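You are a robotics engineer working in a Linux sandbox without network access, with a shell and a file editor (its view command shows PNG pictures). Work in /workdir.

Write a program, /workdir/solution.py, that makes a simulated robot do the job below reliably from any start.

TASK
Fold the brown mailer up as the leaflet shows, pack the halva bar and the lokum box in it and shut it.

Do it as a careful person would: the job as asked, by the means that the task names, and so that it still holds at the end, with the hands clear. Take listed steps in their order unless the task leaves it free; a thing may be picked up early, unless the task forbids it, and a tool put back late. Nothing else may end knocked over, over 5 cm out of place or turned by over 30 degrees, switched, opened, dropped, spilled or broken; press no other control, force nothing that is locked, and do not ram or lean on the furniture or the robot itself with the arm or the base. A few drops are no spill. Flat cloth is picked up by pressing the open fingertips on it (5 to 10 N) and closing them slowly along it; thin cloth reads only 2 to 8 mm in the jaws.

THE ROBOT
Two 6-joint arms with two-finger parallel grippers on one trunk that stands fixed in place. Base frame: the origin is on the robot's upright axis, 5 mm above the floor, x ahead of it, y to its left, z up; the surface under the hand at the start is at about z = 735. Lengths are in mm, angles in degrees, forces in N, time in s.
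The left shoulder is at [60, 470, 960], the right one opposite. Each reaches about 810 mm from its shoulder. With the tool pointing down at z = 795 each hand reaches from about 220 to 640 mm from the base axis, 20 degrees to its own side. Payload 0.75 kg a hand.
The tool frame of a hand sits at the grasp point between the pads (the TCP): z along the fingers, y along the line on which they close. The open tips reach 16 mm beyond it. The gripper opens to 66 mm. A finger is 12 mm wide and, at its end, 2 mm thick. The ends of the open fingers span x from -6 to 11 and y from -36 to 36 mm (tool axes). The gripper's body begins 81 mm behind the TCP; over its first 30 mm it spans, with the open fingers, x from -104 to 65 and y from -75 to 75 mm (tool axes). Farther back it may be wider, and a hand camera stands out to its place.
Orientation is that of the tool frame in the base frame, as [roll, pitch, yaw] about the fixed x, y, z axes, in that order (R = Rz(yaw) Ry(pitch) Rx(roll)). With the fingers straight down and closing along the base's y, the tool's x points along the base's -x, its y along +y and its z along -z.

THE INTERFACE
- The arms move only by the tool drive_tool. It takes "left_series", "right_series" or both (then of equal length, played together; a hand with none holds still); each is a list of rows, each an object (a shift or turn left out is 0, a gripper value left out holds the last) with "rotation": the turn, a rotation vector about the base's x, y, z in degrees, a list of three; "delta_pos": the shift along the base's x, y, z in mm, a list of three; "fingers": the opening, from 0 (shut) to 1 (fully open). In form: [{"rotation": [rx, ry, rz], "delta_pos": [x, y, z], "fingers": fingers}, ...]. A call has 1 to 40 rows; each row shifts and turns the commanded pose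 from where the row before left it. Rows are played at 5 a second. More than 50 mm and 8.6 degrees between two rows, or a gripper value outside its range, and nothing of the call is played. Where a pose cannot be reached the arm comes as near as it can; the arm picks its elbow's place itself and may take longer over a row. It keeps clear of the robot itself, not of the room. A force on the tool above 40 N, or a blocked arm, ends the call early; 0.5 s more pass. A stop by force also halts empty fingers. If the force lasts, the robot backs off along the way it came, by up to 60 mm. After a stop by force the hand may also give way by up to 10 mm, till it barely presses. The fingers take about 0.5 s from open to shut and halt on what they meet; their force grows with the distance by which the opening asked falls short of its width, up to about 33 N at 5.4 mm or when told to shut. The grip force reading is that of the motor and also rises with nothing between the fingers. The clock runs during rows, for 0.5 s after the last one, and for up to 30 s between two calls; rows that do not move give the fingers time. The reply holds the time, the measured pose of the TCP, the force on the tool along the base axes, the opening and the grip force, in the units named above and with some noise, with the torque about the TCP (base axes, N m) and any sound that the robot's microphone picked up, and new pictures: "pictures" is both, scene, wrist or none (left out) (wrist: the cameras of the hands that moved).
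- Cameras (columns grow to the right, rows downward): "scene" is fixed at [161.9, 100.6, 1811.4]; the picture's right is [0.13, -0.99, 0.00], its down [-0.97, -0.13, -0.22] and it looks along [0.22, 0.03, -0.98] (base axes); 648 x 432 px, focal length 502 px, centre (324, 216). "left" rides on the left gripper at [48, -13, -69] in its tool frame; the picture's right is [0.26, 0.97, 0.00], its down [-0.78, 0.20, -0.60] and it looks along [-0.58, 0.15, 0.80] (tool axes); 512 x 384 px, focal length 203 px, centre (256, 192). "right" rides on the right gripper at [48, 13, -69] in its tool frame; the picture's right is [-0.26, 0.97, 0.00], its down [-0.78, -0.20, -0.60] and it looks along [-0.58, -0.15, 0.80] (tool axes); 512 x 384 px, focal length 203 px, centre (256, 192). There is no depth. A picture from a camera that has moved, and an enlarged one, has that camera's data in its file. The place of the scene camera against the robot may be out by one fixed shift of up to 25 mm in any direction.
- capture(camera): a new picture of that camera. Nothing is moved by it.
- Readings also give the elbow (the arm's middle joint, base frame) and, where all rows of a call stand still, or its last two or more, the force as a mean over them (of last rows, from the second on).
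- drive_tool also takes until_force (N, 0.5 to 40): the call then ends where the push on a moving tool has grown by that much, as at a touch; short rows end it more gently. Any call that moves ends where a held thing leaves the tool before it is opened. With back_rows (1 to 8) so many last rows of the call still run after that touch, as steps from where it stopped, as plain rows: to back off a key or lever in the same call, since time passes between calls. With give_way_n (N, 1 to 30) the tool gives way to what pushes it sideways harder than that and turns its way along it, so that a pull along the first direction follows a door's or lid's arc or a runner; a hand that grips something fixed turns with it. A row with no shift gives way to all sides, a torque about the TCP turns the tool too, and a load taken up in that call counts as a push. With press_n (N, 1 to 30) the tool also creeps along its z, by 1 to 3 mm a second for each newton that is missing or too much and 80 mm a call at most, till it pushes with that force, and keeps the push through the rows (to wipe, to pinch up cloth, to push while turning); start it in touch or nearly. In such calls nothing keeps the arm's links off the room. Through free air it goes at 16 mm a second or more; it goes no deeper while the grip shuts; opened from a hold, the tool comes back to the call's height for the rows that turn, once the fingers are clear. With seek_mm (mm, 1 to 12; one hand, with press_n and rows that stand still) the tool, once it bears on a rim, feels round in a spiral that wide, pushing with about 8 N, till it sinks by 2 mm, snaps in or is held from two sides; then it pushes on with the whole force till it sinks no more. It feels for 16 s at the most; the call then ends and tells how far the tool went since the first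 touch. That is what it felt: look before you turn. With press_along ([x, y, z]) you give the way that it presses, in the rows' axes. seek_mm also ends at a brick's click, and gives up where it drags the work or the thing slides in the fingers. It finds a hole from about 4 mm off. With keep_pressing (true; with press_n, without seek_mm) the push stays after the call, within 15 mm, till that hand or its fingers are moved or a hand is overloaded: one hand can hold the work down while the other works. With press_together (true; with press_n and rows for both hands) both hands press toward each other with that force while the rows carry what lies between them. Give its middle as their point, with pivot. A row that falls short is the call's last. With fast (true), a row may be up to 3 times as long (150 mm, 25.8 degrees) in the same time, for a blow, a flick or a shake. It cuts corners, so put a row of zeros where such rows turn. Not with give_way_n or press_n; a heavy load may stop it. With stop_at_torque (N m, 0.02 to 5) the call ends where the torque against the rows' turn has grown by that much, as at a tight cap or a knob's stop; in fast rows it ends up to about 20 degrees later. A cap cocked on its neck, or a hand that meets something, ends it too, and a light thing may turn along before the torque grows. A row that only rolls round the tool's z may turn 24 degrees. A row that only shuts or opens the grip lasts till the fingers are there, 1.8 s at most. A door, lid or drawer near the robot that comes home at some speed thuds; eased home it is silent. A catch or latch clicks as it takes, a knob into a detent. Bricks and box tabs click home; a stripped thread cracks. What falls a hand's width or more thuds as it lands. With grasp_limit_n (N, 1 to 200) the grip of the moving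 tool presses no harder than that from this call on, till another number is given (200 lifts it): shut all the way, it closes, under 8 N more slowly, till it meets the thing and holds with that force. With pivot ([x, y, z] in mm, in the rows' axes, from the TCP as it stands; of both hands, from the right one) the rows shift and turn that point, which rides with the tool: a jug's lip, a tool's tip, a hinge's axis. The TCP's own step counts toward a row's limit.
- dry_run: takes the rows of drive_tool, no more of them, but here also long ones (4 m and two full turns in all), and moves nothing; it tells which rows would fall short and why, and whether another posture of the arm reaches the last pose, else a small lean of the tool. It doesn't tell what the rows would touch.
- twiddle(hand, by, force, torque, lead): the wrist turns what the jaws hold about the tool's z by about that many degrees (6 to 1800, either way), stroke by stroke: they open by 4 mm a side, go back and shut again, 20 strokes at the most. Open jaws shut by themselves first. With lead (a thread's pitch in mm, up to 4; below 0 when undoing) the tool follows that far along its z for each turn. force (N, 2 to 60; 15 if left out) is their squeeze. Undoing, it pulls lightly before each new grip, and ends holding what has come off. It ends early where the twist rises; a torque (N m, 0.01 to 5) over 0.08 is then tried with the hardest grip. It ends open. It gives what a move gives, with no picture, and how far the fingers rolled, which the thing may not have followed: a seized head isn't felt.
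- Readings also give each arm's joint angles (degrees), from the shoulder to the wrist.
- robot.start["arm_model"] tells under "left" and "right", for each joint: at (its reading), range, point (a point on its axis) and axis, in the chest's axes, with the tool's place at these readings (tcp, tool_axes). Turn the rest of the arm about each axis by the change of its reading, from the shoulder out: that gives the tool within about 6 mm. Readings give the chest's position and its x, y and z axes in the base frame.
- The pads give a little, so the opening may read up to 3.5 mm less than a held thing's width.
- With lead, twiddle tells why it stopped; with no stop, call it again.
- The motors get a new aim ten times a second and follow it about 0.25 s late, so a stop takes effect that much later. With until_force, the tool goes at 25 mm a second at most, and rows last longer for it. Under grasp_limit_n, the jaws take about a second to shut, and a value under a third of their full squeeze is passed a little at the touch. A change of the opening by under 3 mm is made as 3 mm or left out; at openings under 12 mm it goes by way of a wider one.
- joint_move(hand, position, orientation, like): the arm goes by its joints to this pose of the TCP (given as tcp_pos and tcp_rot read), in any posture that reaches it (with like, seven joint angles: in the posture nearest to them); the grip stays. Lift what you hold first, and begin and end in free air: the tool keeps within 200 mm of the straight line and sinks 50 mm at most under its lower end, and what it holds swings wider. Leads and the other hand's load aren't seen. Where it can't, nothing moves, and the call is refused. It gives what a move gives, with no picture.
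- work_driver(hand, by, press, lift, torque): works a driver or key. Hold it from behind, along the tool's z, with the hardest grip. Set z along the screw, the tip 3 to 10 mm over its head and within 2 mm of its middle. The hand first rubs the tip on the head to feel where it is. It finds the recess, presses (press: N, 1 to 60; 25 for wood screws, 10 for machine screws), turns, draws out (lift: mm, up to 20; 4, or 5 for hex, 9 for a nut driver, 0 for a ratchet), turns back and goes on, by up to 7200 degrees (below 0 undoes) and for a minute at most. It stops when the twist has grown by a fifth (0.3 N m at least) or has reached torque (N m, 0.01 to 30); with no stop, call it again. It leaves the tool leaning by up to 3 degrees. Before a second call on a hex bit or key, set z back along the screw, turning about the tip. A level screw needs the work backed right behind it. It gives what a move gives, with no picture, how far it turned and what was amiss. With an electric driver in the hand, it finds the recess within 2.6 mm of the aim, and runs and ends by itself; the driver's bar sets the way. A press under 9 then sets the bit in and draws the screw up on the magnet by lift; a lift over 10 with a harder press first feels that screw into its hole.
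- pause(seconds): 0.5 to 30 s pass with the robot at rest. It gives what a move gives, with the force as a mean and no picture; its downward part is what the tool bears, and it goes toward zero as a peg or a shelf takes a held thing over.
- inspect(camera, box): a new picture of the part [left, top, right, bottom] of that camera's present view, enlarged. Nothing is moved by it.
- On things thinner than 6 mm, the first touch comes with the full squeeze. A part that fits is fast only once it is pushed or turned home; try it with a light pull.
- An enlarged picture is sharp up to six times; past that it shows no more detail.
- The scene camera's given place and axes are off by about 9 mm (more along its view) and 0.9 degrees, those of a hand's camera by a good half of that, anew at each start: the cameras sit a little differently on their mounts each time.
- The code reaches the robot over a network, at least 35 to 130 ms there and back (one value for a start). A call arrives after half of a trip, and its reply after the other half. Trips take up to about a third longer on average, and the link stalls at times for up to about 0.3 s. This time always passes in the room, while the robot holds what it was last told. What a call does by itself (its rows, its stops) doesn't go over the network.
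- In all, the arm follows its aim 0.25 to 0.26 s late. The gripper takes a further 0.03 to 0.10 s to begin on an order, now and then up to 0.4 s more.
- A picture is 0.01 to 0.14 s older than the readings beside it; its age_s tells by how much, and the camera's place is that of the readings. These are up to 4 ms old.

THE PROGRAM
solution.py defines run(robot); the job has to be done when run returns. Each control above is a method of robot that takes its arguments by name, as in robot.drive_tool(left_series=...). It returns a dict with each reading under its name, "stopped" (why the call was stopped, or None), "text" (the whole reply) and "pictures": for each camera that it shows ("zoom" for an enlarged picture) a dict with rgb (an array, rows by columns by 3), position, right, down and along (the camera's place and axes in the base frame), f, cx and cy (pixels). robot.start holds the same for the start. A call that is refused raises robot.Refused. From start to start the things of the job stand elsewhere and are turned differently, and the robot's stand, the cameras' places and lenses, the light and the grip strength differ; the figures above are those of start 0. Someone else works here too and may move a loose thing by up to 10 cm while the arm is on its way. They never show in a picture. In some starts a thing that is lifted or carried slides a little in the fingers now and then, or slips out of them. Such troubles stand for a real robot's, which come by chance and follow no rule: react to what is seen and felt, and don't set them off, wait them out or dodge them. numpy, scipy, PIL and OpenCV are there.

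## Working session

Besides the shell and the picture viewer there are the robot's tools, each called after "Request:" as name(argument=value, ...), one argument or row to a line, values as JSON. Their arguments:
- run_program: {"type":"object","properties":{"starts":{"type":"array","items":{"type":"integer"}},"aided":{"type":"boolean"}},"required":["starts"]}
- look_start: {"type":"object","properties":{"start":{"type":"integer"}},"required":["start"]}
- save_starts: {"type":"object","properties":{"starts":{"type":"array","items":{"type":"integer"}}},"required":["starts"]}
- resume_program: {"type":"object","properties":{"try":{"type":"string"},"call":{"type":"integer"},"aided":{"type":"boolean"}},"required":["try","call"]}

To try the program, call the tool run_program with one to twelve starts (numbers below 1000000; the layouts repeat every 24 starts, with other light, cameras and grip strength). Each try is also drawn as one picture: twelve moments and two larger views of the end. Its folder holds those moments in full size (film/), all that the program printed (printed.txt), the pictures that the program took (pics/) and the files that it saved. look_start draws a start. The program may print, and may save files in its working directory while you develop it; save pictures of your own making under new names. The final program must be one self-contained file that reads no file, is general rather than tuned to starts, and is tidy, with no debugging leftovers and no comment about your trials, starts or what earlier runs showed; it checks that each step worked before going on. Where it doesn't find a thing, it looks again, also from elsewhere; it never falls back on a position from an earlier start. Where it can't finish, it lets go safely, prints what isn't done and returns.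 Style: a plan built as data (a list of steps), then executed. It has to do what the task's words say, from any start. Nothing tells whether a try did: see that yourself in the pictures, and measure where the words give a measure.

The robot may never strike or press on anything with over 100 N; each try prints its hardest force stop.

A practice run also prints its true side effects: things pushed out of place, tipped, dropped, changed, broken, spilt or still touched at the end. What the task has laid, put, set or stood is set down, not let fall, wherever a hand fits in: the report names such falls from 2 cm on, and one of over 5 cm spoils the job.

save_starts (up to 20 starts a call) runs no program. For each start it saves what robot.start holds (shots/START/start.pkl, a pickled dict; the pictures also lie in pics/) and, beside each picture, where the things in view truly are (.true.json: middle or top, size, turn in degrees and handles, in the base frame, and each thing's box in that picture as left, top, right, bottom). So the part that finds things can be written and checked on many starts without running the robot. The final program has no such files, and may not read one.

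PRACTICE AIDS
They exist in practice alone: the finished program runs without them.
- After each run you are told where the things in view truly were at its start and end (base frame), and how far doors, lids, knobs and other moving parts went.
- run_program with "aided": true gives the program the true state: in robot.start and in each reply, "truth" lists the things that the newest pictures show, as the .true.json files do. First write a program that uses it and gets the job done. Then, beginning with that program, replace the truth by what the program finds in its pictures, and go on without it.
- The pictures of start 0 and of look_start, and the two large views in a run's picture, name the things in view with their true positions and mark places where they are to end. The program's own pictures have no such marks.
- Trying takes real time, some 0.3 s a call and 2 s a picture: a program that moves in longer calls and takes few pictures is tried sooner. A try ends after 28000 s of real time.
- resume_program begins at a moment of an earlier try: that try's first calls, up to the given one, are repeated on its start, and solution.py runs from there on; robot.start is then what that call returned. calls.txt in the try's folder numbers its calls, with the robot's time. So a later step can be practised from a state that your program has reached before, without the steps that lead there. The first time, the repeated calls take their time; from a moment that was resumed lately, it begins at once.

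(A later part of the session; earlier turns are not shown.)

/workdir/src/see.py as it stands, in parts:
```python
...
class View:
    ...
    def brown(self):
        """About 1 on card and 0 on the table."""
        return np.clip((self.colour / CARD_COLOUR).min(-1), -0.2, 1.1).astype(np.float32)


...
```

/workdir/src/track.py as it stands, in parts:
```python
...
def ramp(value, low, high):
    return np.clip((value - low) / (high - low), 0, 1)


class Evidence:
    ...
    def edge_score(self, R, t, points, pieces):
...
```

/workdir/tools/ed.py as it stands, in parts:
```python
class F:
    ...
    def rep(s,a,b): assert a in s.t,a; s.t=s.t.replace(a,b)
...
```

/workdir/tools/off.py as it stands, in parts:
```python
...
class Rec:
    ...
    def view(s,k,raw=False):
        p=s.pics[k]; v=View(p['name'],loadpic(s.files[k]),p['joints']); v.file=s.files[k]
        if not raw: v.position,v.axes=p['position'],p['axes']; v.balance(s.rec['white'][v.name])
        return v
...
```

```bash
cd /workdir && cat src/see.py
```

```text
# ---------------------------------------------------------------- pictures
# Colours are (log red/green, log green/blue), counted from the colour of the table.

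CARD_COLOUR, CARD_LIGHT = np.array([0.15, 0.23]), 0.72
SWEETS = {'halva bar': ((110, 45, 18), (-0.31, 0.49)), 'lokum box': ((100, 48, 19), (0.45, -0.16))}


class View:
    """A picture with its camera: `axes` holds the picture's right, down and along as columns."""

    def __init__(self, name, picture, reading, white=(0, 0, 1)):
        self.name, self.reading = name, reading
        self.rgb = np.asarray(picture['rgb'])
        self.focal, self.centre = picture['f'], np.array([picture['cx'], picture['cy']]) - 0.5
        self.position = np.array(picture['position'], float)
        self.axes = np.column_stack([picture['right'], picture['down'], picture['along']])
        self.size = np.array(self.rgb.shape[1::-1])
        self.balance(white)

    def balance(self, white):
        """Count colour and light from those of the table, given as (log red/green, log green/blue, green)."""
        rgb = cv2.GaussianBlur(self.rgb.astype(np.float32), (0, 0), 0.7) + 2
        self.colour = np.log(rgb[..., :2] / rgb[..., 1:]) - np.float32(white[:2])
        self.colour[rgb[..., 1] > 252] = 0
        self.light = rgb[..., 1] / np.float32(white[2])

    def project(self, points):
        d = (points - self.position) @ self.axes
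        return self.focal * d[..., :2] / np.maximum(d[..., 2:], 1.0) + self.centre

    def onto(self, pixels, height):
        """The points at this height that lie behind these pixels."""
        rays = np.c_[(pixels - self.centre) / self.focal, np.ones(len(pixels))] @ self.axes.T
        return self.position + rays * (height - self.position[2]) / rays[:, 2:]

    def shows(self, pixels, margin=2):
        return ((pixels >= margin) & (pixels < self.size - 1 - margin)).all(-1)

    def brown(self):
        """About 1 on card and 0 on the table."""
        return np.clip((self.colour / CARD_COLOUR).min(-1), -0.2, 1.1).astype(np.float32)


def sample(image, pixels):
    return map_coordinates(image, [pixels[..., 1], pixels[..., 0]], order=1)


def shades(views, points):
    """Colour and light of these points in each picture that shows them."""
    seen = []
    for view in views:
        pixels = view.project(points)
        columns, rows = pixels[view.shows(pixels)].astype(int).T
        rgb = cv2.blur(view.rgb, (3, 3))[rows, columns] + 2.0
        seen.append(np.c_[np.log(rgb[:, :2] / rgb[:, 1:]), rgb[:, 1]])
    return np.concatenate(seen)


def white_by_table(view, height):
    """The table's shade, which is the brightest large one in front of the robot."""
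    seen = shades([view], np.array([(x, y, height) for x in range(240, 570, 10) for y in range(-480, 480, 10)]))
    return np.median(seen[seen[:, 2] >= np.percentile(seen[:, 2], 70)], axis=0)


def white_by_card(views, mailer):
    """The table's shade as it follows from the blank's, which glare does not wash out."""
    seen = shades(views, mailer.to_base([(x, y, 0) for x in range(-60, 61, 10) for y in range(-60, 230, 10)]))
    card = np.median(seen[seen[:, 2] > 0.6 * np.percentile(seen[:, 2], 80)], axis=0)
    return np.r_[card[:2] - CARD_COLOUR, card[2] / CARD_LIGHT]


def find_steps(image, pixels, normals, reach, usable=None):
    """Along each normal, the place where the image falls most within `reach` pixels, and that fall."""
    along = np.arange(-reach - 4, reach + 4.1, 0.5)
    line = pixels[:, None] + along[None, :, None] * normals[:, None]
    kernel = np.linspace(4, -4, 17) * np.exp(-np.linspace(4, -4, 17) ** 2 / 6)
    fall = np.lib.stride_tricks.sliding_window_view(sample(image, line), 17, 1) @ kernel / kernel[:8].sum()
    if usable is not None:
        fine = sample(usable, line) > 0.9
        fall *= fine[:, :-16] & fine[:, 14:-2] & fine[:, 16:]
    k, best = np.arange(len(pixels)), fall[:, 1:-1].argmax(1) + 1
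    before, top, after = fall[k, best - 1], fall[k, best], fall[k, best + 1]
    shift = along[best + 8] + 0.25 * np.clip((after - before) / np.maximum(2 * top - before - after, 1e-6), -1, 1)
    return pixels + shift[:, None] * normals, top * (top >= np.maximum(before, after))


def picture_normals(view, points, tangents, outward):
    """Pixels of edge points, and the edges' unit normals in the picture on the side of `outward`."""
    pixels = view.project(points)
    normals = (view.project(points + 0.1 * tangents) - pixels)[:, ::-1] * [1, -1]
    normals /= np.linalg.norm(normals, axis=1, keepdims=True) + 1e-9
    return pixels, normals * np.sign(((view.project(points + 0.1 * outward) - pixels) * normals).sum(1))[:, None]


def blank_outline():
    """Points on the outline of the flat blank, with their outward normals."""
    outlines = [np.array(panel[3], np.float32) for panel in PANELS.values()]
    found = []
    for outline in outlines:
        for a, b in zip(outline, np.roll(outline, -1, 0)):
            length = np.linalg.norm(b - a)
            normal, count = np.array([b[1] - a[1], a[0] - b[0]]) / length, max(1, int(length / 4))
            for point in a + (b - a) * (np.arange(count)[:, None] + 0.5) / count:
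                if all(cv2.pointPolygonTest(other, (point + d * normal).tolist(), False) < 0
                       for other in outlines for d in (1, 6)):
                    found.append([*point, 0, *normal, 0])
    found = np.array(found)
    tabs = (np.abs(found[:, 0]) > 223) & (np.abs(np.abs(found[:, 1]) - 31) < 13)
    return found[~tabs, :3], found[~tabs, 3:]


def finger_outline():
    """Points, tangents and outward directions on the outline that the open fingers show to their camera."""
    found = []
    for s in (-1, 1):
        for corner, tangent, outward, lengths in (
                ((8.48, s * 34.52, 15.64), (0.21, s * 0.42, -1), (1, 0, 0), np.arange(3, 36, 3)),
                ((-1.46, s * 33, 15.64), (-0.33, s * 0.09, -1), (-1, 0, 0), np.arange(3, 36, 3)),
                ((3.5, s * 33, 15.64), (1, 0, 0), (0, 0, 1), (-2.5, -1, 0, 1, 2.5))):
            found += [np.r_[np.add(corner, np.multiply(tangent, d)), tangent, outward] for d in lengths]
    return np.hsplit(np.array(found), 3)


BLANK, FINGERS = blank_outline(), finger_outline()


def find_blank(view, height):
    """The flat blank's rough place in a picture from above, and the share of its shape that matches."""
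    cell, low = 4.0, np.array([-160.0, -660.0])
    grid = np.stack(np.meshgrid(low[0] + cell * np.arange(270), low[1] + cell * np.arange(330), [height],
                                indexing='ij'), -1)[:, :, 0]
    evidence = sample(np.clip(2 * view.brown() - 1, -1, 1) * (view.light > 0.33), view.project(grid))
    best = (-np.inf, None)
    for yaw in range(-270, 90, 3):
        shape = np.zeros((161, 161), np.uint8)
        for *_, outline in PANELS.values():
            corners = np.array(outline) @ rz(np.radians(yaw))[:2, :2].T / cell + 80
            cv2.fillPoly(shape, [np.round(corners[:, ::-1] * 16).astype(np.int32)], 1, shift=4)
        shape = 2 * shape.astype(np.float32) - cv2.dilate(shape, np.ones((11, 11), np.uint8))
        _, score, _, at = cv2.minMaxLoc(cv2.matchTemplate(evidence, shape / np.abs(shape).sum(), cv2.TM_CCORR))
        if score > best[0]:
            best = score, Mailer([*(low + cell * (np.array(at[::-1]) + 80)), height, yaw])
    return best[::-1]


def blank_edges(view, mailer, reach):
    """Points of the flat blank's outline, where the picture shows them, and the outline's normals there."""
    points, outward = BLANK
    R = rz(np.radians(mailer.place[3]))
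    facing = ((mailer.from_base(view.position) - points) * outward).sum(1) > 0
    points = points + np.where(facing, -CARD / 2, CARD / 2)[:, None] * UP
    pixels, normals = picture_normals(view, mailer.to_base(points), np.cross(UP, outward) @ R.T, outward @ R.T)
    found, fall = find_steps(view.brown(), pixels, normals, reach, (view.light > 0.28).astype(np.float32))
    return points[fall > 0.45], found[fall > 0.45], normals[fall > 0.45]


def sweet_mask(view, name):
    colour = np.array(SWEETS[name][1])
    share = view.colour @ colour / (colour @ colour)
    stray = np.abs(view.colour @ [colour[1], -colour[0]]) / (colour @ colour)
    mask = ((share > 0.45) & (stray < 0.55 * share) & (view.light > 0.13)).astype(np.uint8)
    return cv2.morphologyEx(mask, cv2.MORPH_CLOSE, np.ones((5, 5), np.uint8))


def sweet_points(name, place, height, margin=0.0):
    """A grid of points over the ground plan of a sweet, grown by a margin."""
    half = np.array(SWEETS[name][0]) / 2 + margin
    grid = np.array([(x, y, 0) for x in np.linspace(-1, 1, 9) for y in np.linspace(-1, 1, 5)])
    return grid * half @ rz(np.radians(place[2])).T + (*place[:2], height)


def shows_sweet(view, name, place, table):
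    """Whether a sweet's colour shows all round the rim of its top, if it lies at this place."""
    pixels = view.project(sweet_points(name, place, table + SWEETS[name][0][2], -4))
    near = cv2.dilate(sweet_mask(view, name), np.ones((15, 15), np.uint8))
    return sample(near, pixels[view.shows(pixels)]).mean() > 0.85


def bare_table(views, name):
    """A test of whether points all show nothing but the table, or this sweet, in one of these pictures."""
    masks = [((np.linalg.norm(view.colour, axis=-1) < 0.12) & (view.light > 0.45))
             | cv2.dilate(sweet_mask(view, name), np.ones((9, 9), np.uint8)) for view in views]
    return lambda points: np.max([sample(mask, view.project(points)) for mask, view in zip(masks, views)], 0).all()


def find_sweet(view, name, table):
    """(x, y, azimuth of the long side) of a sweet that lies at this height, or None, and whether it is seen whole."""
    size, mask = np.array(SWEETS[name][0]), sweet_mask(view, name)
    corners = np.array([(x, y, z) for x in (-0.5, 0.5) for y in (-0.5, 0.5) for z in (0, 1)]) * size
    glimpse = None
    for contour in sorted(cv2.findContours(mask, cv2.RETR_EXTERNAL, cv2.CHAIN_APPROX_NONE)[0],
                          key=cv2.contourArea, reverse=True)[:6]:
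        if cv2.contourArea(contour) < 40:
            break
        hull = cv2.convexHull(contour)[:, 0].astype(float)
        (x, y), (a, b), yaw = cv2.minAreaRect(view.onto(hull, table + size[2])[:, :2].astype(np.float32))
        if not (180 < x < 720 and abs(y) < 700 and 0.2 < a * b / size[0] / size[1] < 3):
            continue
        ways = np.array([heading(angle)[:2] for angle in range(0, 360, 10)]).T
        scale = (np.array([x, y, table]) - view.position) @ view.axes[:, 2] / view.focal

        def misfit(place):
            drawn = view.project(corners @ rz(np.radians(place[2])).T + [place[0], place[1], table])
            return ((drawn @ ways).max(0) - (hull @ ways).max(0) - 0.5) * scale

        fit = least_squares(misfit, [x, y, yaw + (90 if b > a else 0)], loss='soft_l1')
        if np.sqrt(np.mean(fit.fun ** 2)) < 2.5 + scale:
            return fit.x, True
        if glimpse is None:
            glimpse = fit.x
    return glimpse, False


class Eyes:
    """Takes pictures and knows, once calibrated, where the cameras truly are."""

    def __init__(self, robot, arms):
        self.robot, self.arms = robot, arms
        scene = View('scene', robot.capture(camera='scene')['pictures']['scene'], None)
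        self.scene, self.given = scene, (scene.position, scene.axes)
        self.error = {name: np.zeros(6) for name in ('scene', *SIDE)}
        self.white = dict.fromkeys(self.error, (0, 0, 200))

    def mount(self, side):
        """A hand camera's place and axes in the tool frame."""
        s, error = SIDE[side], self.error[side]
        axes = Rotation.from_euler('xyz', [-36.7, 0, 90 + 14.8 * s], degrees=True).as_matrix()
        return np.array([48, 12.6 * s, -68.5]) + error[:3], turn(np.radians(error[3:])) @ axes

    def locate(self, view):
        if view.name == 'scene':
            error = self.error['scene']
            view.position, view.axes = self.given[0] + error[:3], turn(np.radians(error[3:])) @ self.given[1]
        else:
            (tcp, R), (position, axes) = self.arms.tool(view.name, view.reading), self.mount(view.name)
            view.position, view.axes = tcp + R @ position, R @ axes
        return view

    def take(self, name, about=None, radius=300.0):
        """A new picture; for the scene camera, `about` a point enlarges the part around it."""
        if about is None:
            picture = self.robot.capture(camera=name)['pictures'][name]
        else:
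            whole = self.locate(self.scene)
            half = min(whole.focal * radius / np.linalg.norm(about - whole.position) / whole.size[1], 0.5) * whole.size
            middle = np.clip(whole.project(about), half, whole.size - half)
            box = np.r_[middle - half, middle + half].astype(int).tolist()
            picture = self.robot.inspect(camera=name, box=box)['pictures']['zoom']
        return self.locate(View(name, picture, self.arms.reading, self.white[name]))

    def find_fingers(self, side, views):
        """Place a hand camera against its own open fingers, which stay dark in all its pictures."""
        dark = -np.log(np.percentile([view.light for view in views], 75, axis=0))
        view = views[0]

        def drawn(error):
            self.error[side] = error
            view.position, view.axes = self.mount(side)
            return picture_normals(view, *FINGERS)

        def contrast(error):
            pixels, normals = drawn(error)
            return np.sum((sample(dark, pixels - 6 * normals) - sample(dark, pixels + 6 * normals))
                          * view.shows(pixels, 7))

        span = np.arange(-15, 16, 3.0)
        error = max((np.array([x, y, z, 0, 0, 0]) for x in span for y in span for z in span), key=contrast)
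        for reach in (8, 4, 3):
            pixels, normals = drawn(error)
            found, fall = find_steps(-np.exp(-dark), pixels, normals, reach)
            use = (fall > 0.15) & view.shows(pixels, reach + 4)
            error = least_squares(lambda e: np.r_[((drawn(e)[0] - found) * normals).sum(1)[use], e[3:] / 0.5],
                                  error, loss='soft_l1').x
        drawn(error)
        return FINGERS[0][use], found[use], normals[use]

    def calibrate(self, views, height):
        """Fit the joints' zeros, the cameras' places and the flat blank's place to pictures of the blank."""
        views[0].balance(white_by_table(views[0], height))
        mailer, match = find_blank(views[0], height)
        if match < 0.4:
            raise Trouble('the flat mailer is not to be seen')
        self.white = {name: white_by_card([view for view in views if view.name == name], mailer) for name in self.white}
        for view in views:
            view.balance(self.white[view.name])
        fingers = {side: self.find_fingers(side, [view for view in views if view.name == side]) for side in SIDE}
        lens = next(view for view in views if view.name != 'scene')
        edges = [self.match_blank(self.locate(view), mailer) for view in views]
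        spread = np.r_[[2, 0.6, 0.6, 4, 2, 3] * 2, [8, 8, 8, 0.4, 0.4, 0.4] * 2, [15, 15, 15, 0.8, 0.8, 0.8]]

        def misfit(x):
            self.arms.zero = dict(zip(SIDE, np.radians(x[:12]).reshape(2, 6)))
            self.error = dict(zip((*SIDE, 'scene'), x[12:30].reshape(3, 6)))
            mailer.place = x[30:]
            parts = [x[:30] / spread]
            for side, (points, found, normals) in fingers.items():
                lens.position, lens.axes = self.mount(side)
                parts.append(((lens.project(points) - found) * normals).sum(1) * 2)
            for view, (points, found, normals) in zip(views, edges):
                parts.append(((self.locate(view).project(mailer.to_base(points)) - found) * normals).sum(1) / 3)
            return parts

        x = np.r_[np.degrees(np.r_[self.arms.zero['left'], self.arms.zero['right']]),
                  self.error['left'], self.error['right'], self.error['scene'], mailer.place]
        for reach, softness in ((10, 3.0), (5, 1.0), (4, 1.0)):
            x = least_squares(lambda x: np.concatenate(misfit(x)), x, loss='cauchy', f_scale=softness,
                              x_scale=np.r_[spread, 10, 10, 10, 1], max_nfev=25).x
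            left = [3 * np.median(np.abs(part)) if len(part) > 30 else np.inf for part in misfit(x)[3:]]
            edges = [blank_edges(self.locate(view), mailer, reach) for view in views]
        if np.sum(np.array(left) < 1.0) < len(views) - 2:
            raise Trouble('the pictures of the mailer do not agree')
        return mailer

    @staticmethod
    def match_blank(view, mailer):
        """The blank's edges in a picture whose camera is only roughly known."""
        position, axes, x = view.position, view.axes, np.zeros(6)
        for reach in (40, 30, 20, 12, 6):
            points, found, normals = blank_edges(view, mailer, reach)

            def misfit(x):
                view.position, view.axes = position + 30 * x[:3], turn(0.1 * x[3:]) @ axes
                return np.r_[((view.project(mailer.to_base(points)) - found) * normals).sum(1), x * reach / 2]

            x = least_squares(misfit, x, loss='cauchy', f_scale=reach / 5, max_nfev=15).x
            misfit(x)
        return blank_edges(view, mailer, 4)
```

```bash
cd /workdir && cat src/kin.py src/model.py src/arms.py
```

```text
"""Fold the brown mailer as the leaflet shows, pack the halva bar and the lokum box in it and shut it."""

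import contextlib
import functools
import re
from typing import Callable, NamedTuple

import cv2
import numpy as np
from scipy.ndimage import map_coordinates
from scipy.optimize import least_squares
from scipy.spatial.transform import Rotation

# ---------------------------------------------------------------- geometry and kinematics

SIDE = {'left': -1.0, 'right': 1.0}
OTHER = {'left': 'right', 'right': 'left'}
UP = np.array([0.0, 0.0, 1.0])
UPPER_ARM, FOREARM, HAND = np.array([60.0, 0.0, 300.0]), 300.0, 200.0
TIP = np.array([3.0, 0.0, 16.0])
OPEN = 66.0
STIFFNESS = 1000 * np.array([82.0, 250.0, 240.0, 45.0, 80.0, 20.0])  # N mm per radian


def ry(a):
    c, s = np.cos(a), np.sin(a)
    return np.array([[c, 0, s], [0, 1, 0], [-s, 0, c]])


def rz(a):
    c, s = np.cos(a), np.sin(a)
    return np.array([[c, -s, 0], [s, c, 0], [0, 0, 1]])


def turn(vector):
    return cv2.Rodrigues(np.asarray(vector, float))[0]


def heading(degrees):
    return np.array([np.cos(np.radians(degrees)), np.sin(np.radians(degrees)), 0.0])


def azimuth(vector):
    return np.degrees(np.arctan2(vector[1], vector[0]))


def wrap(degrees, about=0.0, period=360.0):
    return (degrees - about + period / 2) % period - period / 2 + about


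def shoulder(side):
    return np.array([60.0, -470.0 * SIDE[side], 960.0])


def forward(side, q):
    """TCP and tool axes at the six joint angles q (radians)."""
    s = SIDE[side]
    upper = rz(s * q[0]) @ ry(q[1])
    fore = upper @ ry(q[2])
    R = fore @ rz(s * q[3]) @ ry(q[4]) @ rz(s * q[5])
    return shoulder(side) + upper @ UPPER_ARM + fore[:, 2] * FOREARM + R[:, 2] * HAND, R


def inverse(side, tcp, R, like):
    """Joint angles for a tool pose, in the wrist posture nearest to `like`."""
    s, upper, crook = SIDE[side], np.linalg.norm(UPPER_ARM), np.arctan2(UPPER_ARM[0], UPPER_ARM[2])
    w = tcp - R[:, 2] * HAND - shoulder(side)
    swing = np.arctan2(w[1], w[0])
    bend = np.arccos(np.clip((w @ w - upper ** 2 - FOREARM ** 2) / (2 * upper * FOREARM), -1, 1))
    lean = (np.arctan2(np.hypot(w[0], w[1]), w[2])
            - np.arctan2(FOREARM * np.sin(bend), upper + FOREARM * np.cos(bend)))
    M = (rz(swing) @ ry(lean + bend)).T @ R
    a, b, c = np.arctan2(M[1, 2], M[0, 2]), np.arccos(np.clip(M[2, 2], -1, 1)), np.arctan2(M[2, 1], -M[2, 0])
    q = np.array([s * swing, lean - crook, bend + crook, s * a, b, s * c])
    flipped = np.r_[q[:3], q[3] - np.copysign(np.pi, q[3]), -b, q[5] - np.copysign(np.pi, q[5])]
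    return min(q, flipped, key=lambda angles: np.abs(angles - like).sum())


def joint_loads(side, q, point, force):
    """The joint torques (N mm) with which the hand exerts this force at this point."""
    s = SIDE[side]
    upper = rz(s * q[0]) @ ry(q[1])
    fore = upper @ ry(q[2])
    hand = fore @ rz(s * q[3]) @ ry(q[4])
    elbow = shoulder(side) + upper @ UPPER_ARM
    axes = np.array([s * UP, upper[:, 1], upper[:, 1], s * fore[:, 2], hand[:, 1], s * hand[:, 2]])
    pivots = np.array([shoulder(side)] * 2 + [elbow] + [elbow + fore[:, 2] * FOREARM] * 3)
    return (axes * np.cross(point - pivots, force)).sum(1)


def sag(q):
    """How far the arm's own weight takes the joints past their commands."""
    return np.radians([0.0, 0.6 + 0.9 * np.sin(q[1]), 0.45, 0.0, 0.0, 0.0])


def wrist(pose):
    tcp, R = tool_frame(pose)
    return tcp - R[:, 2] * HAND


def stretch(side, pose):
    """How far the wrist is from the shoulder; the arm is straight at 606."""
    return np.linalg.norm(wrist(pose) - shoulder(side))


# ---------------------------------------------------------------- the mailer
# Mailer frame: origin in the middle of the floor panel, x to the right, y toward the lid, z up.

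CARD = 3.0


def mailer_panels():
    """Name -> (parent, point on the hinge, direction away from the parent, outline), all lying flat."""
    def both(half):
        return half + [(-x, y) for x, y in reversed(half)]

    corner = [(60 + 22 * np.cos(a), 267.5 + 22 * np.sin(a)) for a in np.radians([0, 22.5, 45, 67.5, 90])]
    panels = {
        'floor': (None, (0, 0), (0, 1), both([(98.2, -59), (98.2, 59)])),
        'front': ('floor', (0, -59), (0, -1), both([(11, -120), (95, -120), (95, -59)])
                  + [(-8, -112), (0, -109), (8, -112)]),
        'back': ('floor', (0, 59), (0, 1), both([(95, 59), (95, 120)])),
        'lid': ('back', (0, 120), (0, 1), both([(87, 120), (87, 234.5)])),
        'flap': ('lid', (0, 234.5), (0, 1), both([(82, 234.5)] + corner)),
    }
    ear = [(95, 62.3), (146, 62.3), (149.5, 66), (149.5, 102), (126, 116.3), (95, 118.3)]
    wing = [(87, 122.5), (95, 124), (107, 129.5), (119, 141), (130, 155), (139, 171), (139, 209.5), (87, 228)]
    for side, s in SIDE.items():
        for name, parent, hinge, outline in (
                ('front ear', 'front', 95, [(x, -y) for x, y in reversed(ear)]),
                ('back ear', 'back', 95, ear),
                ('wing', 'lid', 87, wing),
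                ('outer', 'floor', 98.2, [(98.2, -60.4), (159.2, -60.4), (159.2, 60.4), (98.2, 60.4)]),
                ('top', side + ' outer', 159.2, [(159.2, -60.4), (166.2, -56), (166.2, 56), (159.2, 60.4)]),
                ('inner', side + ' top', 166.2, [(166.2, -56), (224, -53), (224, 53), (166.2, 56)])):
            panels[f'{side} {name}'] = (parent, (s * hinge, 0), (s, 0), [(s * x, y) for x, y in outline][::int(s)])
    return panels


PANELS = mailer_panels()


def panel_frames(angles):
    """Name -> (R, t), which take a panel's flat points to where they are at these fold angles."""
    frames = {}
    for name, (parent, point, away, _) in PANELS.items():
        R, t = frames.get(parent, (np.eye(3), np.zeros(3)))
        point = np.array([*point, 0.0])
        fold = turn(np.radians(angles.get(name, 0.0)) * np.array([away[1], -away[0], 0.0]))
        frames[name] = R @ fold, t + R @ (point - fold @ point)
    return frames


def on_panel(name, point, angles):
    """Where a panel's flat point is at these fold angles, and the panel's axes."""
    R, t = panel_frames(angles)[name]
    return R @ point + t, R


class Mailer:
    """Where the mailer lies (x, y, z of its floor's middle, azimuth of its x axis) and how far it is folded."""

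    def __init__(self, place, angles=None):
        self.place = np.array(place, float)
        self.angles = dict(angles or {})

    def __getitem__(self, name):
        return self.angles.get(name, 0.0)

    def to_base(self, points):
        return np.asarray(points, float) @ rz(np.radians(self.place[3])).T + self.place[:3]

    def from_base(self, points):
        return (np.asarray(points, float) - self.place[:3]) @ rz(np.radians(self.place[3]))

    def frames(self):
        """Rotations and shifts of all panels, from lying flat to the base frame."""
        R, t = map(np.array, zip(*panel_frames(self.angles).values()))
        return rz(np.radians(self.place[3])) @ R, self.to_base(t)

    def corners(self):
        R, t = self.frames()
        return np.concatenate([np.array(panel[3]) @ R[k, :, :2].T + t[k] for k, panel in enumerate(PANELS.values())])

    def half(self, side):
        """The mailer's frame, mirrored if need be so that this side of it counts as the right one."""
        return Frame(self.place[:3], rz(np.radians(self.place[3])) * [SIDE[side], 1, 1])


class Section:
    """The upright plane across a hinge of the blank, with coordinates (outward from the hinge, up).

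    `camera` (+1 or -1) puts the hand's camera to the left or right of the outward direction. The plane lies
    `along` the hinge from its middle, and the hand leans that way by `tilt`.
    """

    def __init__(self, frame, name, camera, along=0.0, tilt=0.0):
        _, point, away, _ = PANELS[name]
        self.frame, self.camera = frame, camera
        self.axes = np.array([[*away, 0.0], UP])
        hinge = np.abs(np.cross(*self.axes))
        self.origin, self.tilt = np.array([*point, 0.0]) + along * hinge, tilt * hinge

    def pose(self, point, lean=0.0, gap=0.0, finger=0.0, force=(0, 0)):
        """The hand leans outward by `lean`; finger +1 is the outer one."""
        return self.frame.pose(self.origin + point @ self.axes, (lean * self.axes[0] + self.tilt)[:2],
                               azimuth(self.axes[0]) + 90 * self.camera, gap, finger * self.camera, force @ self.axes)

    def of(self, point):
        return (self.frame.of(point) - self.origin) @ self.axes.T


def polar(radius, degrees):
    return radius * heading(degrees)[:2]


def crease(length, degrees):
    """The moment (N mm) that it takes to fold a fresh crease of this length that far."""
    return 0.036 * length * (0.35 * degrees + 0.65 * np.clip(degrees, -18, 18))


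# ---------------------------------------------------------------- the arms

class Trouble(Exception):
    """A step did not go as planned."""


class Frame:
    """An upright frame for hand poses. Moves are written for one side; the mirrored frame serves the other."""

    def __init__(self, origin, axes):
        self.origin, self.axes = np.array(origin, float), axes

    def pose(self, point, lean=(0, 0), camera=180.0, gap=0.0, finger=0.0, force=(0, 0, 0)):
        """A fingertip at `point`, the hand leaning by so many degrees toward x and y, its camera on an azimuth.

        `finger` picks the tip that is meant: +1 or -1 along the tool's y, 0 for the middle between the two.
        `force` is what that tip is to exert; the soft joints are commanded that much farther.
        """
        axes = self.axes
        return np.r_[self.origin + axes @ point, axes[:2, :2] @ lean, azimuth(axes @ heading(camera)), gap,
                     finger * np.sign(np.linalg.det(axes)), axes @ force]

    def beside(self, pose, by, gap=None):
        return shifted(pose, self.axes @ by, gap)

    def of(self, point):
        return (point - self.origin) @ self.axes


BASE = Frame((0, 0, 0), np.eye(3))
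OWN = {side: Frame((0, 0, 0), np.diag([1.0, s, 1.0])) for side, s in SIDE.items()}


def shifted(pose, by=(0, 0, 0), gap=None, force=(0, 0, 0)):
    return np.r_[pose[:3] + by, pose[3:6], pose[6] if gap is None else gap, pose[7], force]


def leaning(lean):
    return turn(np.radians([-lean[1], lean[0], 0.0]))


def tool_frame(pose):
    R = leaning(pose[3:5]) @ rz(np.radians(pose[5])) @ np.diag([1.0, -1.0, -1.0])
    return pose[:3] - R @ (TIP + [0, pose[7] * pose[6] / 2, 0]), R


def shift_and_turn(before, after):
    return after[0] - before[0], np.degrees(Rotation.from_matrix(after[1] @ before[1].T).as_rotvec())


def within_roll(side, pose):
    """The same pose with its camera azimuth counted inside the wrist's range."""
    pose = pose.copy()
    pose[5] = wrap(pose[5], azimuth(pose[:3] - shoulder(side)) + 180)
    return pose


def between(starts, paths, step):
    """Evenly spaced poses along the hands' paths, which pass their corners together."""
    poses = {side: [within_roll(side, starts[side])] for side in paths}
    for k in range(max(map(len, paths.values()), default=0)):
        goals = {side: within_roll(side, path[min(k, len(path) - 1)]) for side, path in paths.items()}
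        legs = [goals[side] - poses[side][-1] for side in paths]
        count = 1 + int(max(max(np.linalg.norm(leg[:3]) / step, np.linalg.norm(leg[3:6]) / 6.5,
                                abs(leg[6]) / 23, np.linalg.norm(leg[8:]) / 4) for leg in legs))
        for side in paths:
            poses[side] += list(np.linspace(poses[side][-1], goals[side], count + 1)[1:])
    for row in poses.values():
        if step > 12:
            row[-1:-1] = [row[-2] + k * (row[-1] - row[-2]) for k in (0.5, 0.78, 0.93)]
    return poses


class Arms:
    """Moves the hands to true poses; the joints' zero errors are allowed for once they are known."""

    def __init__(self, robot):
        self.robot = robot
        self.reading = robot.start
        self.zero = {side: np.zeros(6) for side in SIDE}
        self.aim = {side: self.where(side) for side in SIDE}
        self.command = {side: self.joints(side) for side in SIDE}
        self.lag = {side: np.zeros(6) for side in SIDE}
        self.sense = {side: np.zeros(6) for side in SIDE}
        self.clamped, self.clicks = {}, 0

    def joints(self, side, reading=None):
        return np.radians(np.delete((reading or self.reading)[side + '_joint angles'], 2))

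    def read(self, side, reading=None):
        reading = reading or self.reading
        return (np.array(reading[side + '_tcp_pos']),
                Rotation.from_euler('xyz', reading[side + '_tcp_rot'], degrees=True).as_matrix())

    def tool(self, side, reading=None):
        """The true TCP and tool axes."""
        q, (tcp, R) = self.joints(side, reading), self.read(side, reading)
        (p0, R0), (p1, R1) = forward(side, q), forward(side, q + self.zero[side])
        return tcp + p1 - p0, R1 @ R0.T @ R

    def where(self, side, finger=0.0):
        tcp, R = self.tool(side)
        gap = self.reading[side + '_width']
        lean = np.degrees(np.arccos(np.clip(-R[2, 2], -1, 1))) * heading(azimuth(-R[:, 2]))[:2]
        tip = tcp + R @ (TIP + [0, finger * gap / 2, 0])
        return within_roll(side, np.r_[tip, lean, azimuth(leaning(lean).T @ R[:, 0]), gap, finger, 0, 0, 0])

    def tip(self, side):
        return self.where(side, self.aim[side][7])[:3]

    def force(self, side):
        return np.array(self.reading[side + '_ft_force'])

    def commands(self, side, poses):
        """The joint commands that bring the hand to these poses, against their forces and the joints' friction."""
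        q, found = inverse(side, *tool_frame(poses[0]), like=self.joints(side)), []
        for pose in poses:
            before, q = q, inverse(side, *tool_frame(pose), like=q)
            self.sense[side] = np.clip(self.sense[side] + np.degrees(q - before) / 0.25, -1, 1)
            found.append(q - self.zero[side] - sag(q) + self.lag[side] * self.sense[side]
                         + joint_loads(side, q, pose[:3], pose[8:]) / STIFFNESS)
        return np.array(found)

    def measure_lag(self):
        """Rock all joints to and fro to learn how far friction keeps each behind its command."""
        swing, reached = np.radians(2.5), {side: [] for side in SIDE}
        for way in (-1, 1, -1, 1):
            self.play({side: [np.r_[self.command[side] + way * swing * k / 5, OPEN] for k in range(1, 6)]
                       for side in SIDE})
            for side in SIDE:
                self.sense[side] = np.full(6, way)
                reached[side].append(self.joints(side))
        for side in SIDE:
            self.lag[side] = np.clip(0.48 * (swing - np.abs(np.diff(reached[side], axis=0)).mean(0)), 0, 0.02)

    def move(self, paths, step=35.0):
        """Lead unloaded hands through their poses, from where they are."""
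        for side, path in paths.items():
            self.aim[side] = shifted(self.where(side, np.atleast_2d(path)[0, 7]), gap=self.aim[side][6])
            self.command[side] = self.commands(side, [self.aim[side]])[0]
        self.push(paths, step)

    def push(self, paths, step=35.0):
        """Lead the hands through their poses, going on from the last command whatever they bear."""
        rows = {}
        for side, poses in between(self.aim, {side: np.atleast_2d(paths[side]) for side in paths}, step).items():
            rows[side] = [np.r_[q, self.clamped.get(side, pose[6])]
                          for q, pose in zip(self.commands(side, poses), poses)][1:]
            self.aim[side] = poses[-1]
        self.play(rows)

    def play(self, rows, **options):
        """Play rows of six joint commands and a jaw opening."""
        done, count = 0, max(map(len, rows.values()), default=0)
        while done < count:
            series, owners = {side: [] for side in rows}, []
            while done < count and len(owners) < 36:
                steps = {side: shift_and_turn(forward(side, self.command[side]), forward(side, rows[side][done]))
                         for side in rows}
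                parts = 1 + int(max(max(np.linalg.norm(shift) / 49, np.linalg.norm(rotation) / 8.5)
                                    for shift, rotation in steps.values()))
                for side, (shift, rotation) in steps.items():
                    series[side] += parts * [{'delta_pos': (shift / parts).tolist(),
                                              'rotation': (rotation / parts).tolist(),
                                              'fingers': float(np.clip(rows[side][done][6] / OPEN, 0, 1))}]
                    self.command[side] = rows[side][done][:6]
                done += 1
                owners += parts * [done]
            try:
                self.reading = self.robot.drive_tool(**{side + '_series': series[side] for side in rows}, **options)
            except self.robot.Refused as refusal:
                raise Trouble(str(refusal)) from refusal
            self.clicks += ''.join(re.findall('heard:.*', self.reading['text'])).count('click')
            stop = self.reading['stopped'] or ''.join(re.findall('.*out of reach.*', self.reading['text']))
            if stop:
                for side in rows:
                    self.command[side] = self.joints(side)
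                brushed = re.search(r'row (\d+) \((\w+) hand\): the held thing left', stop)
                nearly = re.search(r'row (\d+): .* short by [0-4]\.\d mm and [0-5]\.\d degree', stop)
                if nearly or (brushed and brushed[2] not in self.clamped):
                    done = owners[min(int((nearly or brushed)[1]), len(owners)) - 1]
                    continue
                for side in rows:
                    self.aim[side] = self.where(side, self.aim[side][7])
                raise Trouble(stop)

    def settle(self, paths, within=2.5):
        """Move through free air, stopping just short of the end to take out what the joints have left over."""
        ends, early = {}, {}
        for side, (*path, end) in paths.items():
            back = within_roll(side, path[-1]) - within_roll(side, end)
            ends[side], early[side] = end, [*path, end + back * min(1, 14 / np.linalg.norm(back[:3]))]
        self.move(early)
        for _ in range(3):
            self.move(ends, step=6)
            ends = {side: end for side, end in ends.items() if np.linalg.norm(self.tip(side) - end[:3]) > within}
            if not ends:
                break

    def clamp(self, side, force, opening=0.0):
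        """Close the jaws toward an opening with this force and keep them so; tells the gap that is left."""
        self.clamped[side] = opening
        self.play({side: [np.r_[self.command[side], opening]] * 3}, grasp_limit_n=force)
        return self.reading[side + '_width']

    def grip_card(self, side, layers=1):
        """Clamp card by its faces."""
        self.aim[side][6] = self.clamp(side, 33)
        if abs(self.aim[side][6] + 0.8 - layers * CARD) > 0.7 + 0.6 * layers:
            raise Trouble('the jaws have not got the card')

    def release(self, side, gap):
        self.clamped.pop(side, None)
        self.play({side: [np.r_[self.command[side], gap]] * 2})
        tcp, R = tool_frame(self.aim[side])
        self.aim[side] = np.r_[tcp + R @ (TIP + [0, self.aim[side][7] * gap / 2, 0]), self.aim[side][3:6], gap,
                               self.aim[side][7:]]

    def wait(self, seconds):
        self.reading = self.robot.pause(seconds=seconds)
```

```bash
cd /workdir && cat tools/off.py tools/trk.py tools/all.sh tools/tv.py tools/ed.py tools/sum.py; ls runs | tail -30; df -h . | tail -1
```

```text
"""offline access to recorded runs: R=Rec('084_start2'); R.view(k) ; R.looks"""
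import sys; sys.path.insert(0,'/workdir/tools')
from common import *
for m_ in('kin','model','arms','see','track','job','plan'): exec(compile(open(f'/workdir/src/{m_}.py').read(),f'/workdir/src/{m_}.py','exec'))
class Rec:
    def __init__(s,run):
        s.d=f'/workdir/runs/{run}'; s.name=run; s.rec=pickle.load(open(s.d+'/rec.pkl','rb')); s.looks=s.rec['looks']; s.pics=s.rec['pics']
        s.files=[None]+sorted((f for f in glob.glob(s.d+'/pics/*.png') if not os.path.basename(f).startswith('000_')),key=lambda f:int(os.path.basename(f).split('_')[0]))
    def view(s,k,raw=False):
        p=s.pics[k]; v=View(p['name'],loadpic(s.files[k]),p['joints']); v.file=s.files[k]
        if not raw: v.position,v.axes=p['position'],p['axes']; v.balance(s.rec['white'][v.name])
        return v
    def eyes(s):
        class Rb:
            start={**s.pics[3]['joints']}
            capture=staticmethod(lambda camera:{'pictures':{'scene':loadpic(s.files[1])}})
        return Eyes(Rb,Arms(Rb))
def show(ims,out='/workdir/view/a.png',cols=3,h=300):
    ims=[np.repeat((np.clip(i,0,1)*255).astype(np.uint8)[...,None],3,2) if i.ndim==2 else i for i in ims]
    ims=[cv2.resize(i,(int(h*i.shape[1]/i.shape[0]),h),interpolation=cv2.INTER_AREA) for i in ims]; w=max(i.shape[1] for i in ims)
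    M=np.zeros((h*((len(ims)+cols-1)//cols),w*min(cols,len(ims)),3),np.uint8)
    for k,i in enumerate(ims): M[k//cols*h:k//cols*h+h,k%cols*w:k%cols*w+i.shape[1]]=i
    Image.fromarray(M).save(out)
"""trk.py runs... : sequential tracking on recorded looks against fresh truth"""
import os; os.environ['OMP_NUM_THREADS']=os.environ['OPENBLAS_NUM_THREADS']='1'
import off; from off import *
import time,multiprocessing as mp
cv2.setNumThreads(1); np.set_printoptions(precision=1)
def short(n): return ''.join(w[0].upper() if w in SIDE else w[0] if (w in('front','back') and 'ear' in n) else w[:2].capitalize() if ' ' in n else w for w in n.split())
def true(l):
    t=l['things']['brown mailer']; return np.r_[t['centre'],wrap(t['yaw'],-90)]+l['off'],{k:t['now'] for k,t in l['things'].items() if 'now' in t and l['seen'][k]>l['n']-5}
def draw(v,m):
    img=cv2.resize((255*np.clip(v.rgb/255*1.15,0,1)**.8).astype(np.uint8),None,fx=2,fy=2,interpolation=cv2.INTER_CUBIC); R,t=m.frames()
    for k,(*_,o) in enumerate(PANELS.values()): cv2.polylines(img,[np.int32((v.project(np.array(o)@R[k,:,:2].T+t[k])*2+.5)*16)],True,(0,60,255),1,cv2.LINE_AA,4)
    return img
def one(run):
    R=Rec(run); ang={}; res=[]
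    for i,l in enumerate(R.looks):
        place=l['before'][0].copy(); tp,ta=true(l)
        if l['things']['brown mailer']['tilt']>10: break
        if l['step']==3: place[[0,1,3]]=tp[[0,1,3]]+(10,-10,6)
        if SHAKE: rs=np.random.RandomState(i); place+=np.r_[polar(SHAKE,rs.uniform(0,360)),0,rs.uniform(-20,20)]
        t=time.process_time(); m,fit=off.track(Mailer(place,ang),[R.view(k) for k in l['pics']],l['expected']); ang=m.angles
        res.append(dict(run=run,i=i,step=l['step'],place=m.place,angles=m.angles,e=m.place-tp,ta=ta,t=time.process_time()-t,fit=fit))
    return res
SHAKE=0
if __name__=='__main__':
    runs=[]
    for a in sys.argv[1:]:
        if '=' in a: exec(a,vars(off)); exec(a)
        else: runs+=[os.path.basename(d) for d in sorted(glob.glob('/workdir/runs/'+a))]
    out=mp.Pool(2).map(one,runs,1); pickle.dump(out,open('/workdir/view/trk.pkl','wb'))
    for res in out:
        print(res[0]['run'],f"{np.mean([r['t'] for r in res]):.1f}s misfit {max((round(float(r['fit']),3),r['i']) for r in res)}"); last={}
        for r in res:
            bad={k:r['angles'][k]-v for k,v in r['ta'].items() if abs(r['angles'][k]-v)>(3 if k in('front','back','lid','flap') else 12 if 'top' in k or 'inner' in k else 6)}
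            s=' '.join(f"{short(k)}={r['angles'][k]:.0f}({r['ta'][k]:.0f})" for k,v in bad.items() if abs(v-last.get(k,0))>3); last.update(bad)
            if s or np.abs(r['e'][:2]).max()>2.2 or abs(r['e'][3])>1.2: print('  ',r['i'],'st',r['step'],r['e'][[0,1,3]],s)
    A=sum(out,[]); print('place rms',np.sqrt(np.mean([r['e'][[0,1,3]]**2 for r in A],0)),' '.join(f"{k}:{np.sqrt(np.mean([(r['angles'][n]-v)**2 for r in A for n,v in r['ta'].items() if n.endswith(k) and (v>2 or k in('lid','flap'))] or [0])):.1f}" for k in('front','back','lid','flap','ear','outer','wing')))
python3 trk.py '084_start[239]' 084_start1[28] 084_start29 084_start34 084_start47 081_start10 "$@" 2>&1 | cut -c1-120
"""tv.py run:look ... : tracked wireframe, evidence with silhouette"""
from trk import *
out={(r['run'],r['i']):r for res in pickle.load(open('/workdir/view/trk.pkl','rb')) for r in res}; ims=[]
for a in sys.argv[1:]:
    run,i=a.split(':')[:2]; R=Rec(run); l=R.looks[int(i)]; r=out.get((run,int(i))); m=Mailer(r['place'],r['angles']) if r else Mailer(*l['found']); row=[]; row2=[]
    for k in l['pics']:
        v=R.view(k); px=np.clip(v.project(m.corners()),0,v.size); c=(px.min(0)+px.max(0))/2; h=np.ptp(px,axis=0).max()/2+12
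        def crop(img,s): return cv2.warpAffine(img,np.array([[150/h/s,0,150-c[0]*150/h],[0,150/h/s,150-c[1]*150/h]]),(300,300))
        e=Evidence(v,m.to_base((0,20,40))); Rs,t=m.frames(); mask=e.silhouette(SLABS@Rs.transpose(0,2,1)+t[:,None]); g=e.region/np.abs(e.region).max()
        ev=np.uint8(np.dstack([127+127*g,127+127*g,mask*255]))
        row.append(crop(draw(v,m) if a.count(':')<2 else cv2.resize(v.rgb,None,fx=2,fy=2),2)); row2.append(crop(ev,1))
    ims+=row+row2
show(ims,cols=6,h=260)
class F:
    def __init__(s,n): s.p='/workdir/'+(n if '/' in n else f'src/{n}.py'); s.t=open(s.p).read()
    def __enter__(s): return s
    def __exit__(s,e,*a):
        if e is None: open(s.p,'w').write(s.t)
    def rep(s,a,b): assert a in s.t,a; s.t=s.t.replace(a,b)
    def cut(s,a,b,new): i=s.t.index(a); k=s.t.index(b,i+1) if b else len(s.t); s.t=s.t[:i]+new+s.t[k:]
"""sum.py run : one line per start and what is out of the ordinary"""
import sys,glob,re
for d in sorted(glob.glob(f'/workdir/runs/{sys.argv[1]}_*'),key=lambda d:int(d.split('start')[1])):
    L=open(d+'/out.txt').read().split('\n'); step=''; out=[]; cl=[]; looks={}
    for l in L:
        if l.startswith('=='): step=l.split()[1]
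        elif 'heard: click' in l: cl.append(f"{step}:{l.count('click')}")
        elif re.match(r'\d+  [TS] ',l): looks[step]=looks.get(step,0)+1
        elif l.startswith(('off','end')) or re.match(r'\s+(halva|lokum)',l) or not l.strip() or ('held thing' in l and step in('4','5')): pass
        else: out.append(f'    [{step}] '+l.strip()[:140])
    usual={'3':3,'4':2,'9':2,'13':2,'14':2}
    print(d.split('/')[-1],L[-2],'clicks',*cl,'looks',{k:v for k,v in looks.items() if v>usual.get(k,1)})
    n=int(sys.argv[2]) if len(sys.argv)>2 else 8
    for o in out[:n]+(['    ...',out[-1]] if len(out)>n else []): print(o)
075_start22
076_start22
077_start22
078_start22
079_start22
080_start22
081_start10
081_start13
081_start20
081_start3
082_start13
083_start13
084_start12
084_start18
084_start2
084_start20
084_start21
084_start29
084_start3
084_start34
084_start38
084_start47
084_start7
084_start9
085_start7
086_start7
087_start7
088_start12
089_start12
090_start12
/dev/vda        252G  2.9G   79G   4% /
```

```bash
cd /workdir && cp src/track.py old/track_a.py && PYTHONPATH=tools python3 - <<'E'
from ed import F
with F('track') as f:
    f.rep("""
EDGE_WEIGHT = 8
PRIOR = 6
""","")
    f.rep("""Scores are in square mm.

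def panel_chart""","""Scores are in square mm.

EDGE_WORTH = 8.0  # for each mm of edge that shows where it is drawn
FOLD_COST, WORKED_FOLD_COST = 6.0, 2.0  # for each degree by which a hinge is not as expected


def panel_chart""")
    f.rep("""        card = ramp(view.brown(), 0.4, 0.7) * ramp(view.colour @ np.float32((-1, 1.5)), 0, 0.08)
""","""        red, yellow = np.moveaxis(view.colour, -1, 0)
        card = (ramp(view.brown(), 0.4, 0.7) * ramp(KA * yellow - red, 0, 0.06) * ramp(view.light, 0.05, 0.12)
                * ramp(yellow + view.light, KB, KB + 0.08))  # shaded card is yellower than the dark fingers
""")
    f.rep("(card * ramp(view.light, 0.05, 0.12) - bare)","(card - bare)")
    f.rep("""        return cv2.mean(self.region, mask)[0] * cv2.countNonZero(mask) + EDGE_WEIGHT * self.edge_score(R, t, points, pieces)
""","""        return (cv2.mean(self.region, mask)[0] * cv2.countNonZero(mask)
                + EDGE_WORTH * self.edge_score(R, t, points, pieces))
""")
    f.rep("(2 if name in expected else PRIOR)","(WORKED_FOLD_COST if name in expected else FOLD_COST)")
    f.t+="\nKA,KB=1.15,.42\n"
E
cd tools; time sh all.sh; sh all.sh KA=1.5 KB=0 | tail -1;  sh all.sh KA=1.15 KB=0 | tail -1
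```

```text
084_start2 0.9s misfit (0.015, 26)
   12 st 6 [ 0.3 -1.7 -0.3] RfEa=0(-8) LfEa=0(-8)
   23 st 14 [-0.1 -0.2 -0.5] lid=-4(0)
084_start3 0.9s misfit (0.017, 19)
   11 st 6 [ 2.1 -1.1 -0.6] RfEa=0(-7) LfEa=0(-7)
   25 st 17 [ 0.7  0.  -1.2] 
084_start9 0.9s misfit (0.014, 9)
   8 st 6 [0.7 0.3 0.2] RfEa=0(-8) LfEa=0(-8)
   24 st 18 [-0.   0.3  0.5] lid=-2(1) RWi=84(91)
   27 st 21 [0.5 0.3 0. ] lid=85(91)
084_start12 0.7s misfit (0.018, 17)
   9 st 6 [ 0.2  1.1 -0.2] LfEa=0(-9) RfEa=0(-9)
084_start18 0.9s misfit (0.016, 16)
   6 st 4 [1.8 2.3 0.3] 
   8 st 6 [ 2.5  3.  -0.4] LfEa=0(-7) RfEa=0(-7)
   10 st 8 [ 1.   0.3 -0.5] lid=-2(1)
   16 st 13 [-0.  -1.1  0.2] lid=4(0) back=85(89)
   28 st 21 [ 1.   1.5 -0.2] lid=86(92)
084_start29 0.9s misfit (0.021, 25)
   10 st 6 [ 0.5  1.8 -0.5] LfEa=0(-9) RfEa=0(-9)
084_start34 1.0s misfit (0.023, 23)
   9 st 6 [-1.4  0.6 -0.1] RfEa=0(-7) LfEa=0(-7)
   18 st 13 [-1.   0.5 -0.8] LTo=85(70) LIn=95(107)
   25 st 19 [-1.4 -0.3 -0.5] flap=-8(-3)
084_start47 0.9s misfit (0.031, 17)
   9 st 6 [-0.4  1.5  0.4] LfEa=0(-8) RfEa=0(-8)
   11 st 8 [0.7 0.3 1.3] 
   15 st 11 [0.7 2.4 0.3] 
   22 st 16 [1.2 2.5 0.8] 
081_start10 0.8s misfit (0.022, 18)
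   8 st 6 [-1.5  1.1  0.2] LfEa=0(-8) RfEa=0(-8)
   22 st 17 [-7.4  3.2 -0.1] back=81(91) lid=11(-1) flap=-0(4) front=96(89)
place rms [1.  0.9 0.4] front:1.3 back:2.0 lid:1.7 flap:1.0 ear:1.1 outer:0.8 wing:2.5
place rms [0.8 0.8 0.4] front:6.1 back:1.1 lid:1.3 flap:1.2 ear:1.0 outer:0.9 wing:2.4
place rms [0.8 0.9 0.4] front:7.3 back:1.2 lid:1.2 flap:1.1 ear:1.0 outer:0.8 wing:2.4
real	2m0.652s
user	3m41.489s
sys	0m2.257s
```

```bash
cd /workdir/tools; python3 trk.py 081_start10 | tail -3; python3 tv.py 081_start10:22 081_start10:21
```

```text
   8 st 6 [-1.5  1.1  0.2] LfEa=0(-8) RfEa=0(-8)
   22 st 17 [-7.4  3.2 -0.1] back=81(91) lid=11(-1) flap=-0(4) front=96(89)
place rms [1.7 1.  0.4] front:2.6 back:4.3 lid:2.9 flap:1.4 ear:1.3 outer:0.4 wing:0.0
```

View /workdir/view/a.png

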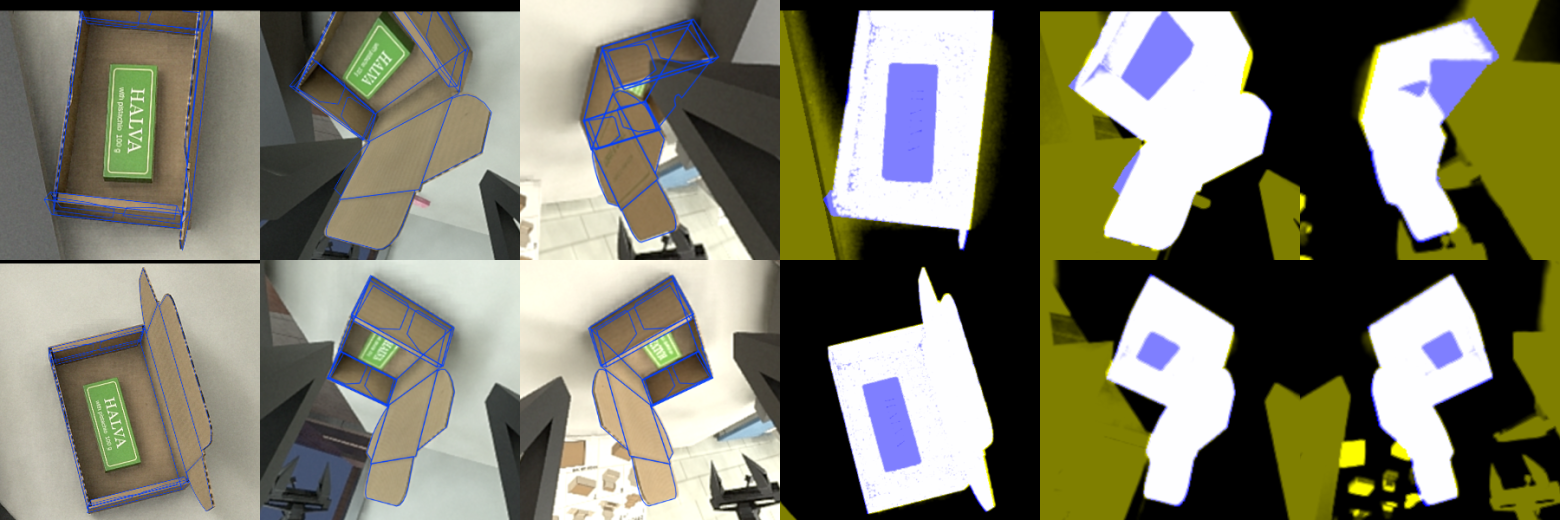

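```bash
cd /workdir; sed -n '/== 16/,/== 19/p' runs/081_start10/out.txt | cut -c1-200; ls runs/081_start10; grep -il "moved\|someone" runs/08*/*.txt | head
```

```text
== 16 pack the halva bar (call 335, 699.0 s)
355  T  [352 -35 747 -89]  front=89?
       halva bar [346 -37 757 -89   0]
== 17 pack the lokum box (call 355, 733.7 s)
   ! 368 stopped in row 4 (right hand): the force on the tool passed its limit at 51 N (the readings are from after the stop); the commanded pose is now the me
pack the lokum box: stopped in row 4 (right hand): the force on the tool passed its limit at 51 N (the readings are from after the stop); the commanded pose is now the measured one
377  T  [ 269   97  747 -110]  back=91 flap=4
       halva bar [ 262   93  757 -106    0]
       lokum box [ 515 -319  755 -179    0]
   ! 385 right hand out of reach, approached as far as the arm can: row 12 (row 12: the arm would meet the robot's body; short by 17.0 mm and 3.0 degrees)
pack the lokum box: an arm could not reach its pose
395  T  [ 267   99  747 -112]  
       lokum box [ 512 -318  755 -178    0]
   ! 405 right hand out of reach, approached as far as the arm can: row 12 (row 12: the arm would meet the robot's body; short by 21.0 mm and 3.0 degrees)
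pack the lokum box: an arm could not reach its pose
414  T  [ 268  100  747 -112]  
       lokum box [ 503 -316  755 -178    0]
   ! 422 right hand out of reach, approached as far as the arm can: row 11 (row 11: the arm would meet the robot's body; short by 21.0 mm and 3.0 degrees)
pack the lokum box: an arm could not reach its pose
431  T  [ 268  101  747 -112]  lid=2
       halva bar [ 260   97  757 -108    0]
       lokum box [ 500 -315  755 -178    0]
   ! 439 right hand out of reach, approached as far as the arm can: row 11 (row 11: the arm would meet the robot's body; short by 22.0 mm and 3.0 degrees)
pack the lokum box: an arm could not reach its pose
448  T  [ 268  101  747 -113]  
   ! 458 right hand out of reach, approached as far as the arm can: row 11 (row 11: the arm would meet the robot's body; short by 23.0 mm and 4.0 degrees)
pack the lokum box: an arm could not reach its pose
467  T  [ 268  101  747 -113]  
       lokum box [ 495 -313  755 -178    0]
FAILED 17 pack the lokum box
end 467 938.5
calls.txt
film
film.png
moves.txt
out.txt
pics
printed.txt
rec.pkl
solution.py
states.pkl
runs/084_start18/moves.txt
runs/084_start18/out.txt
runs/084_start3/moves.txt
runs/084_start3/out.txt
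```

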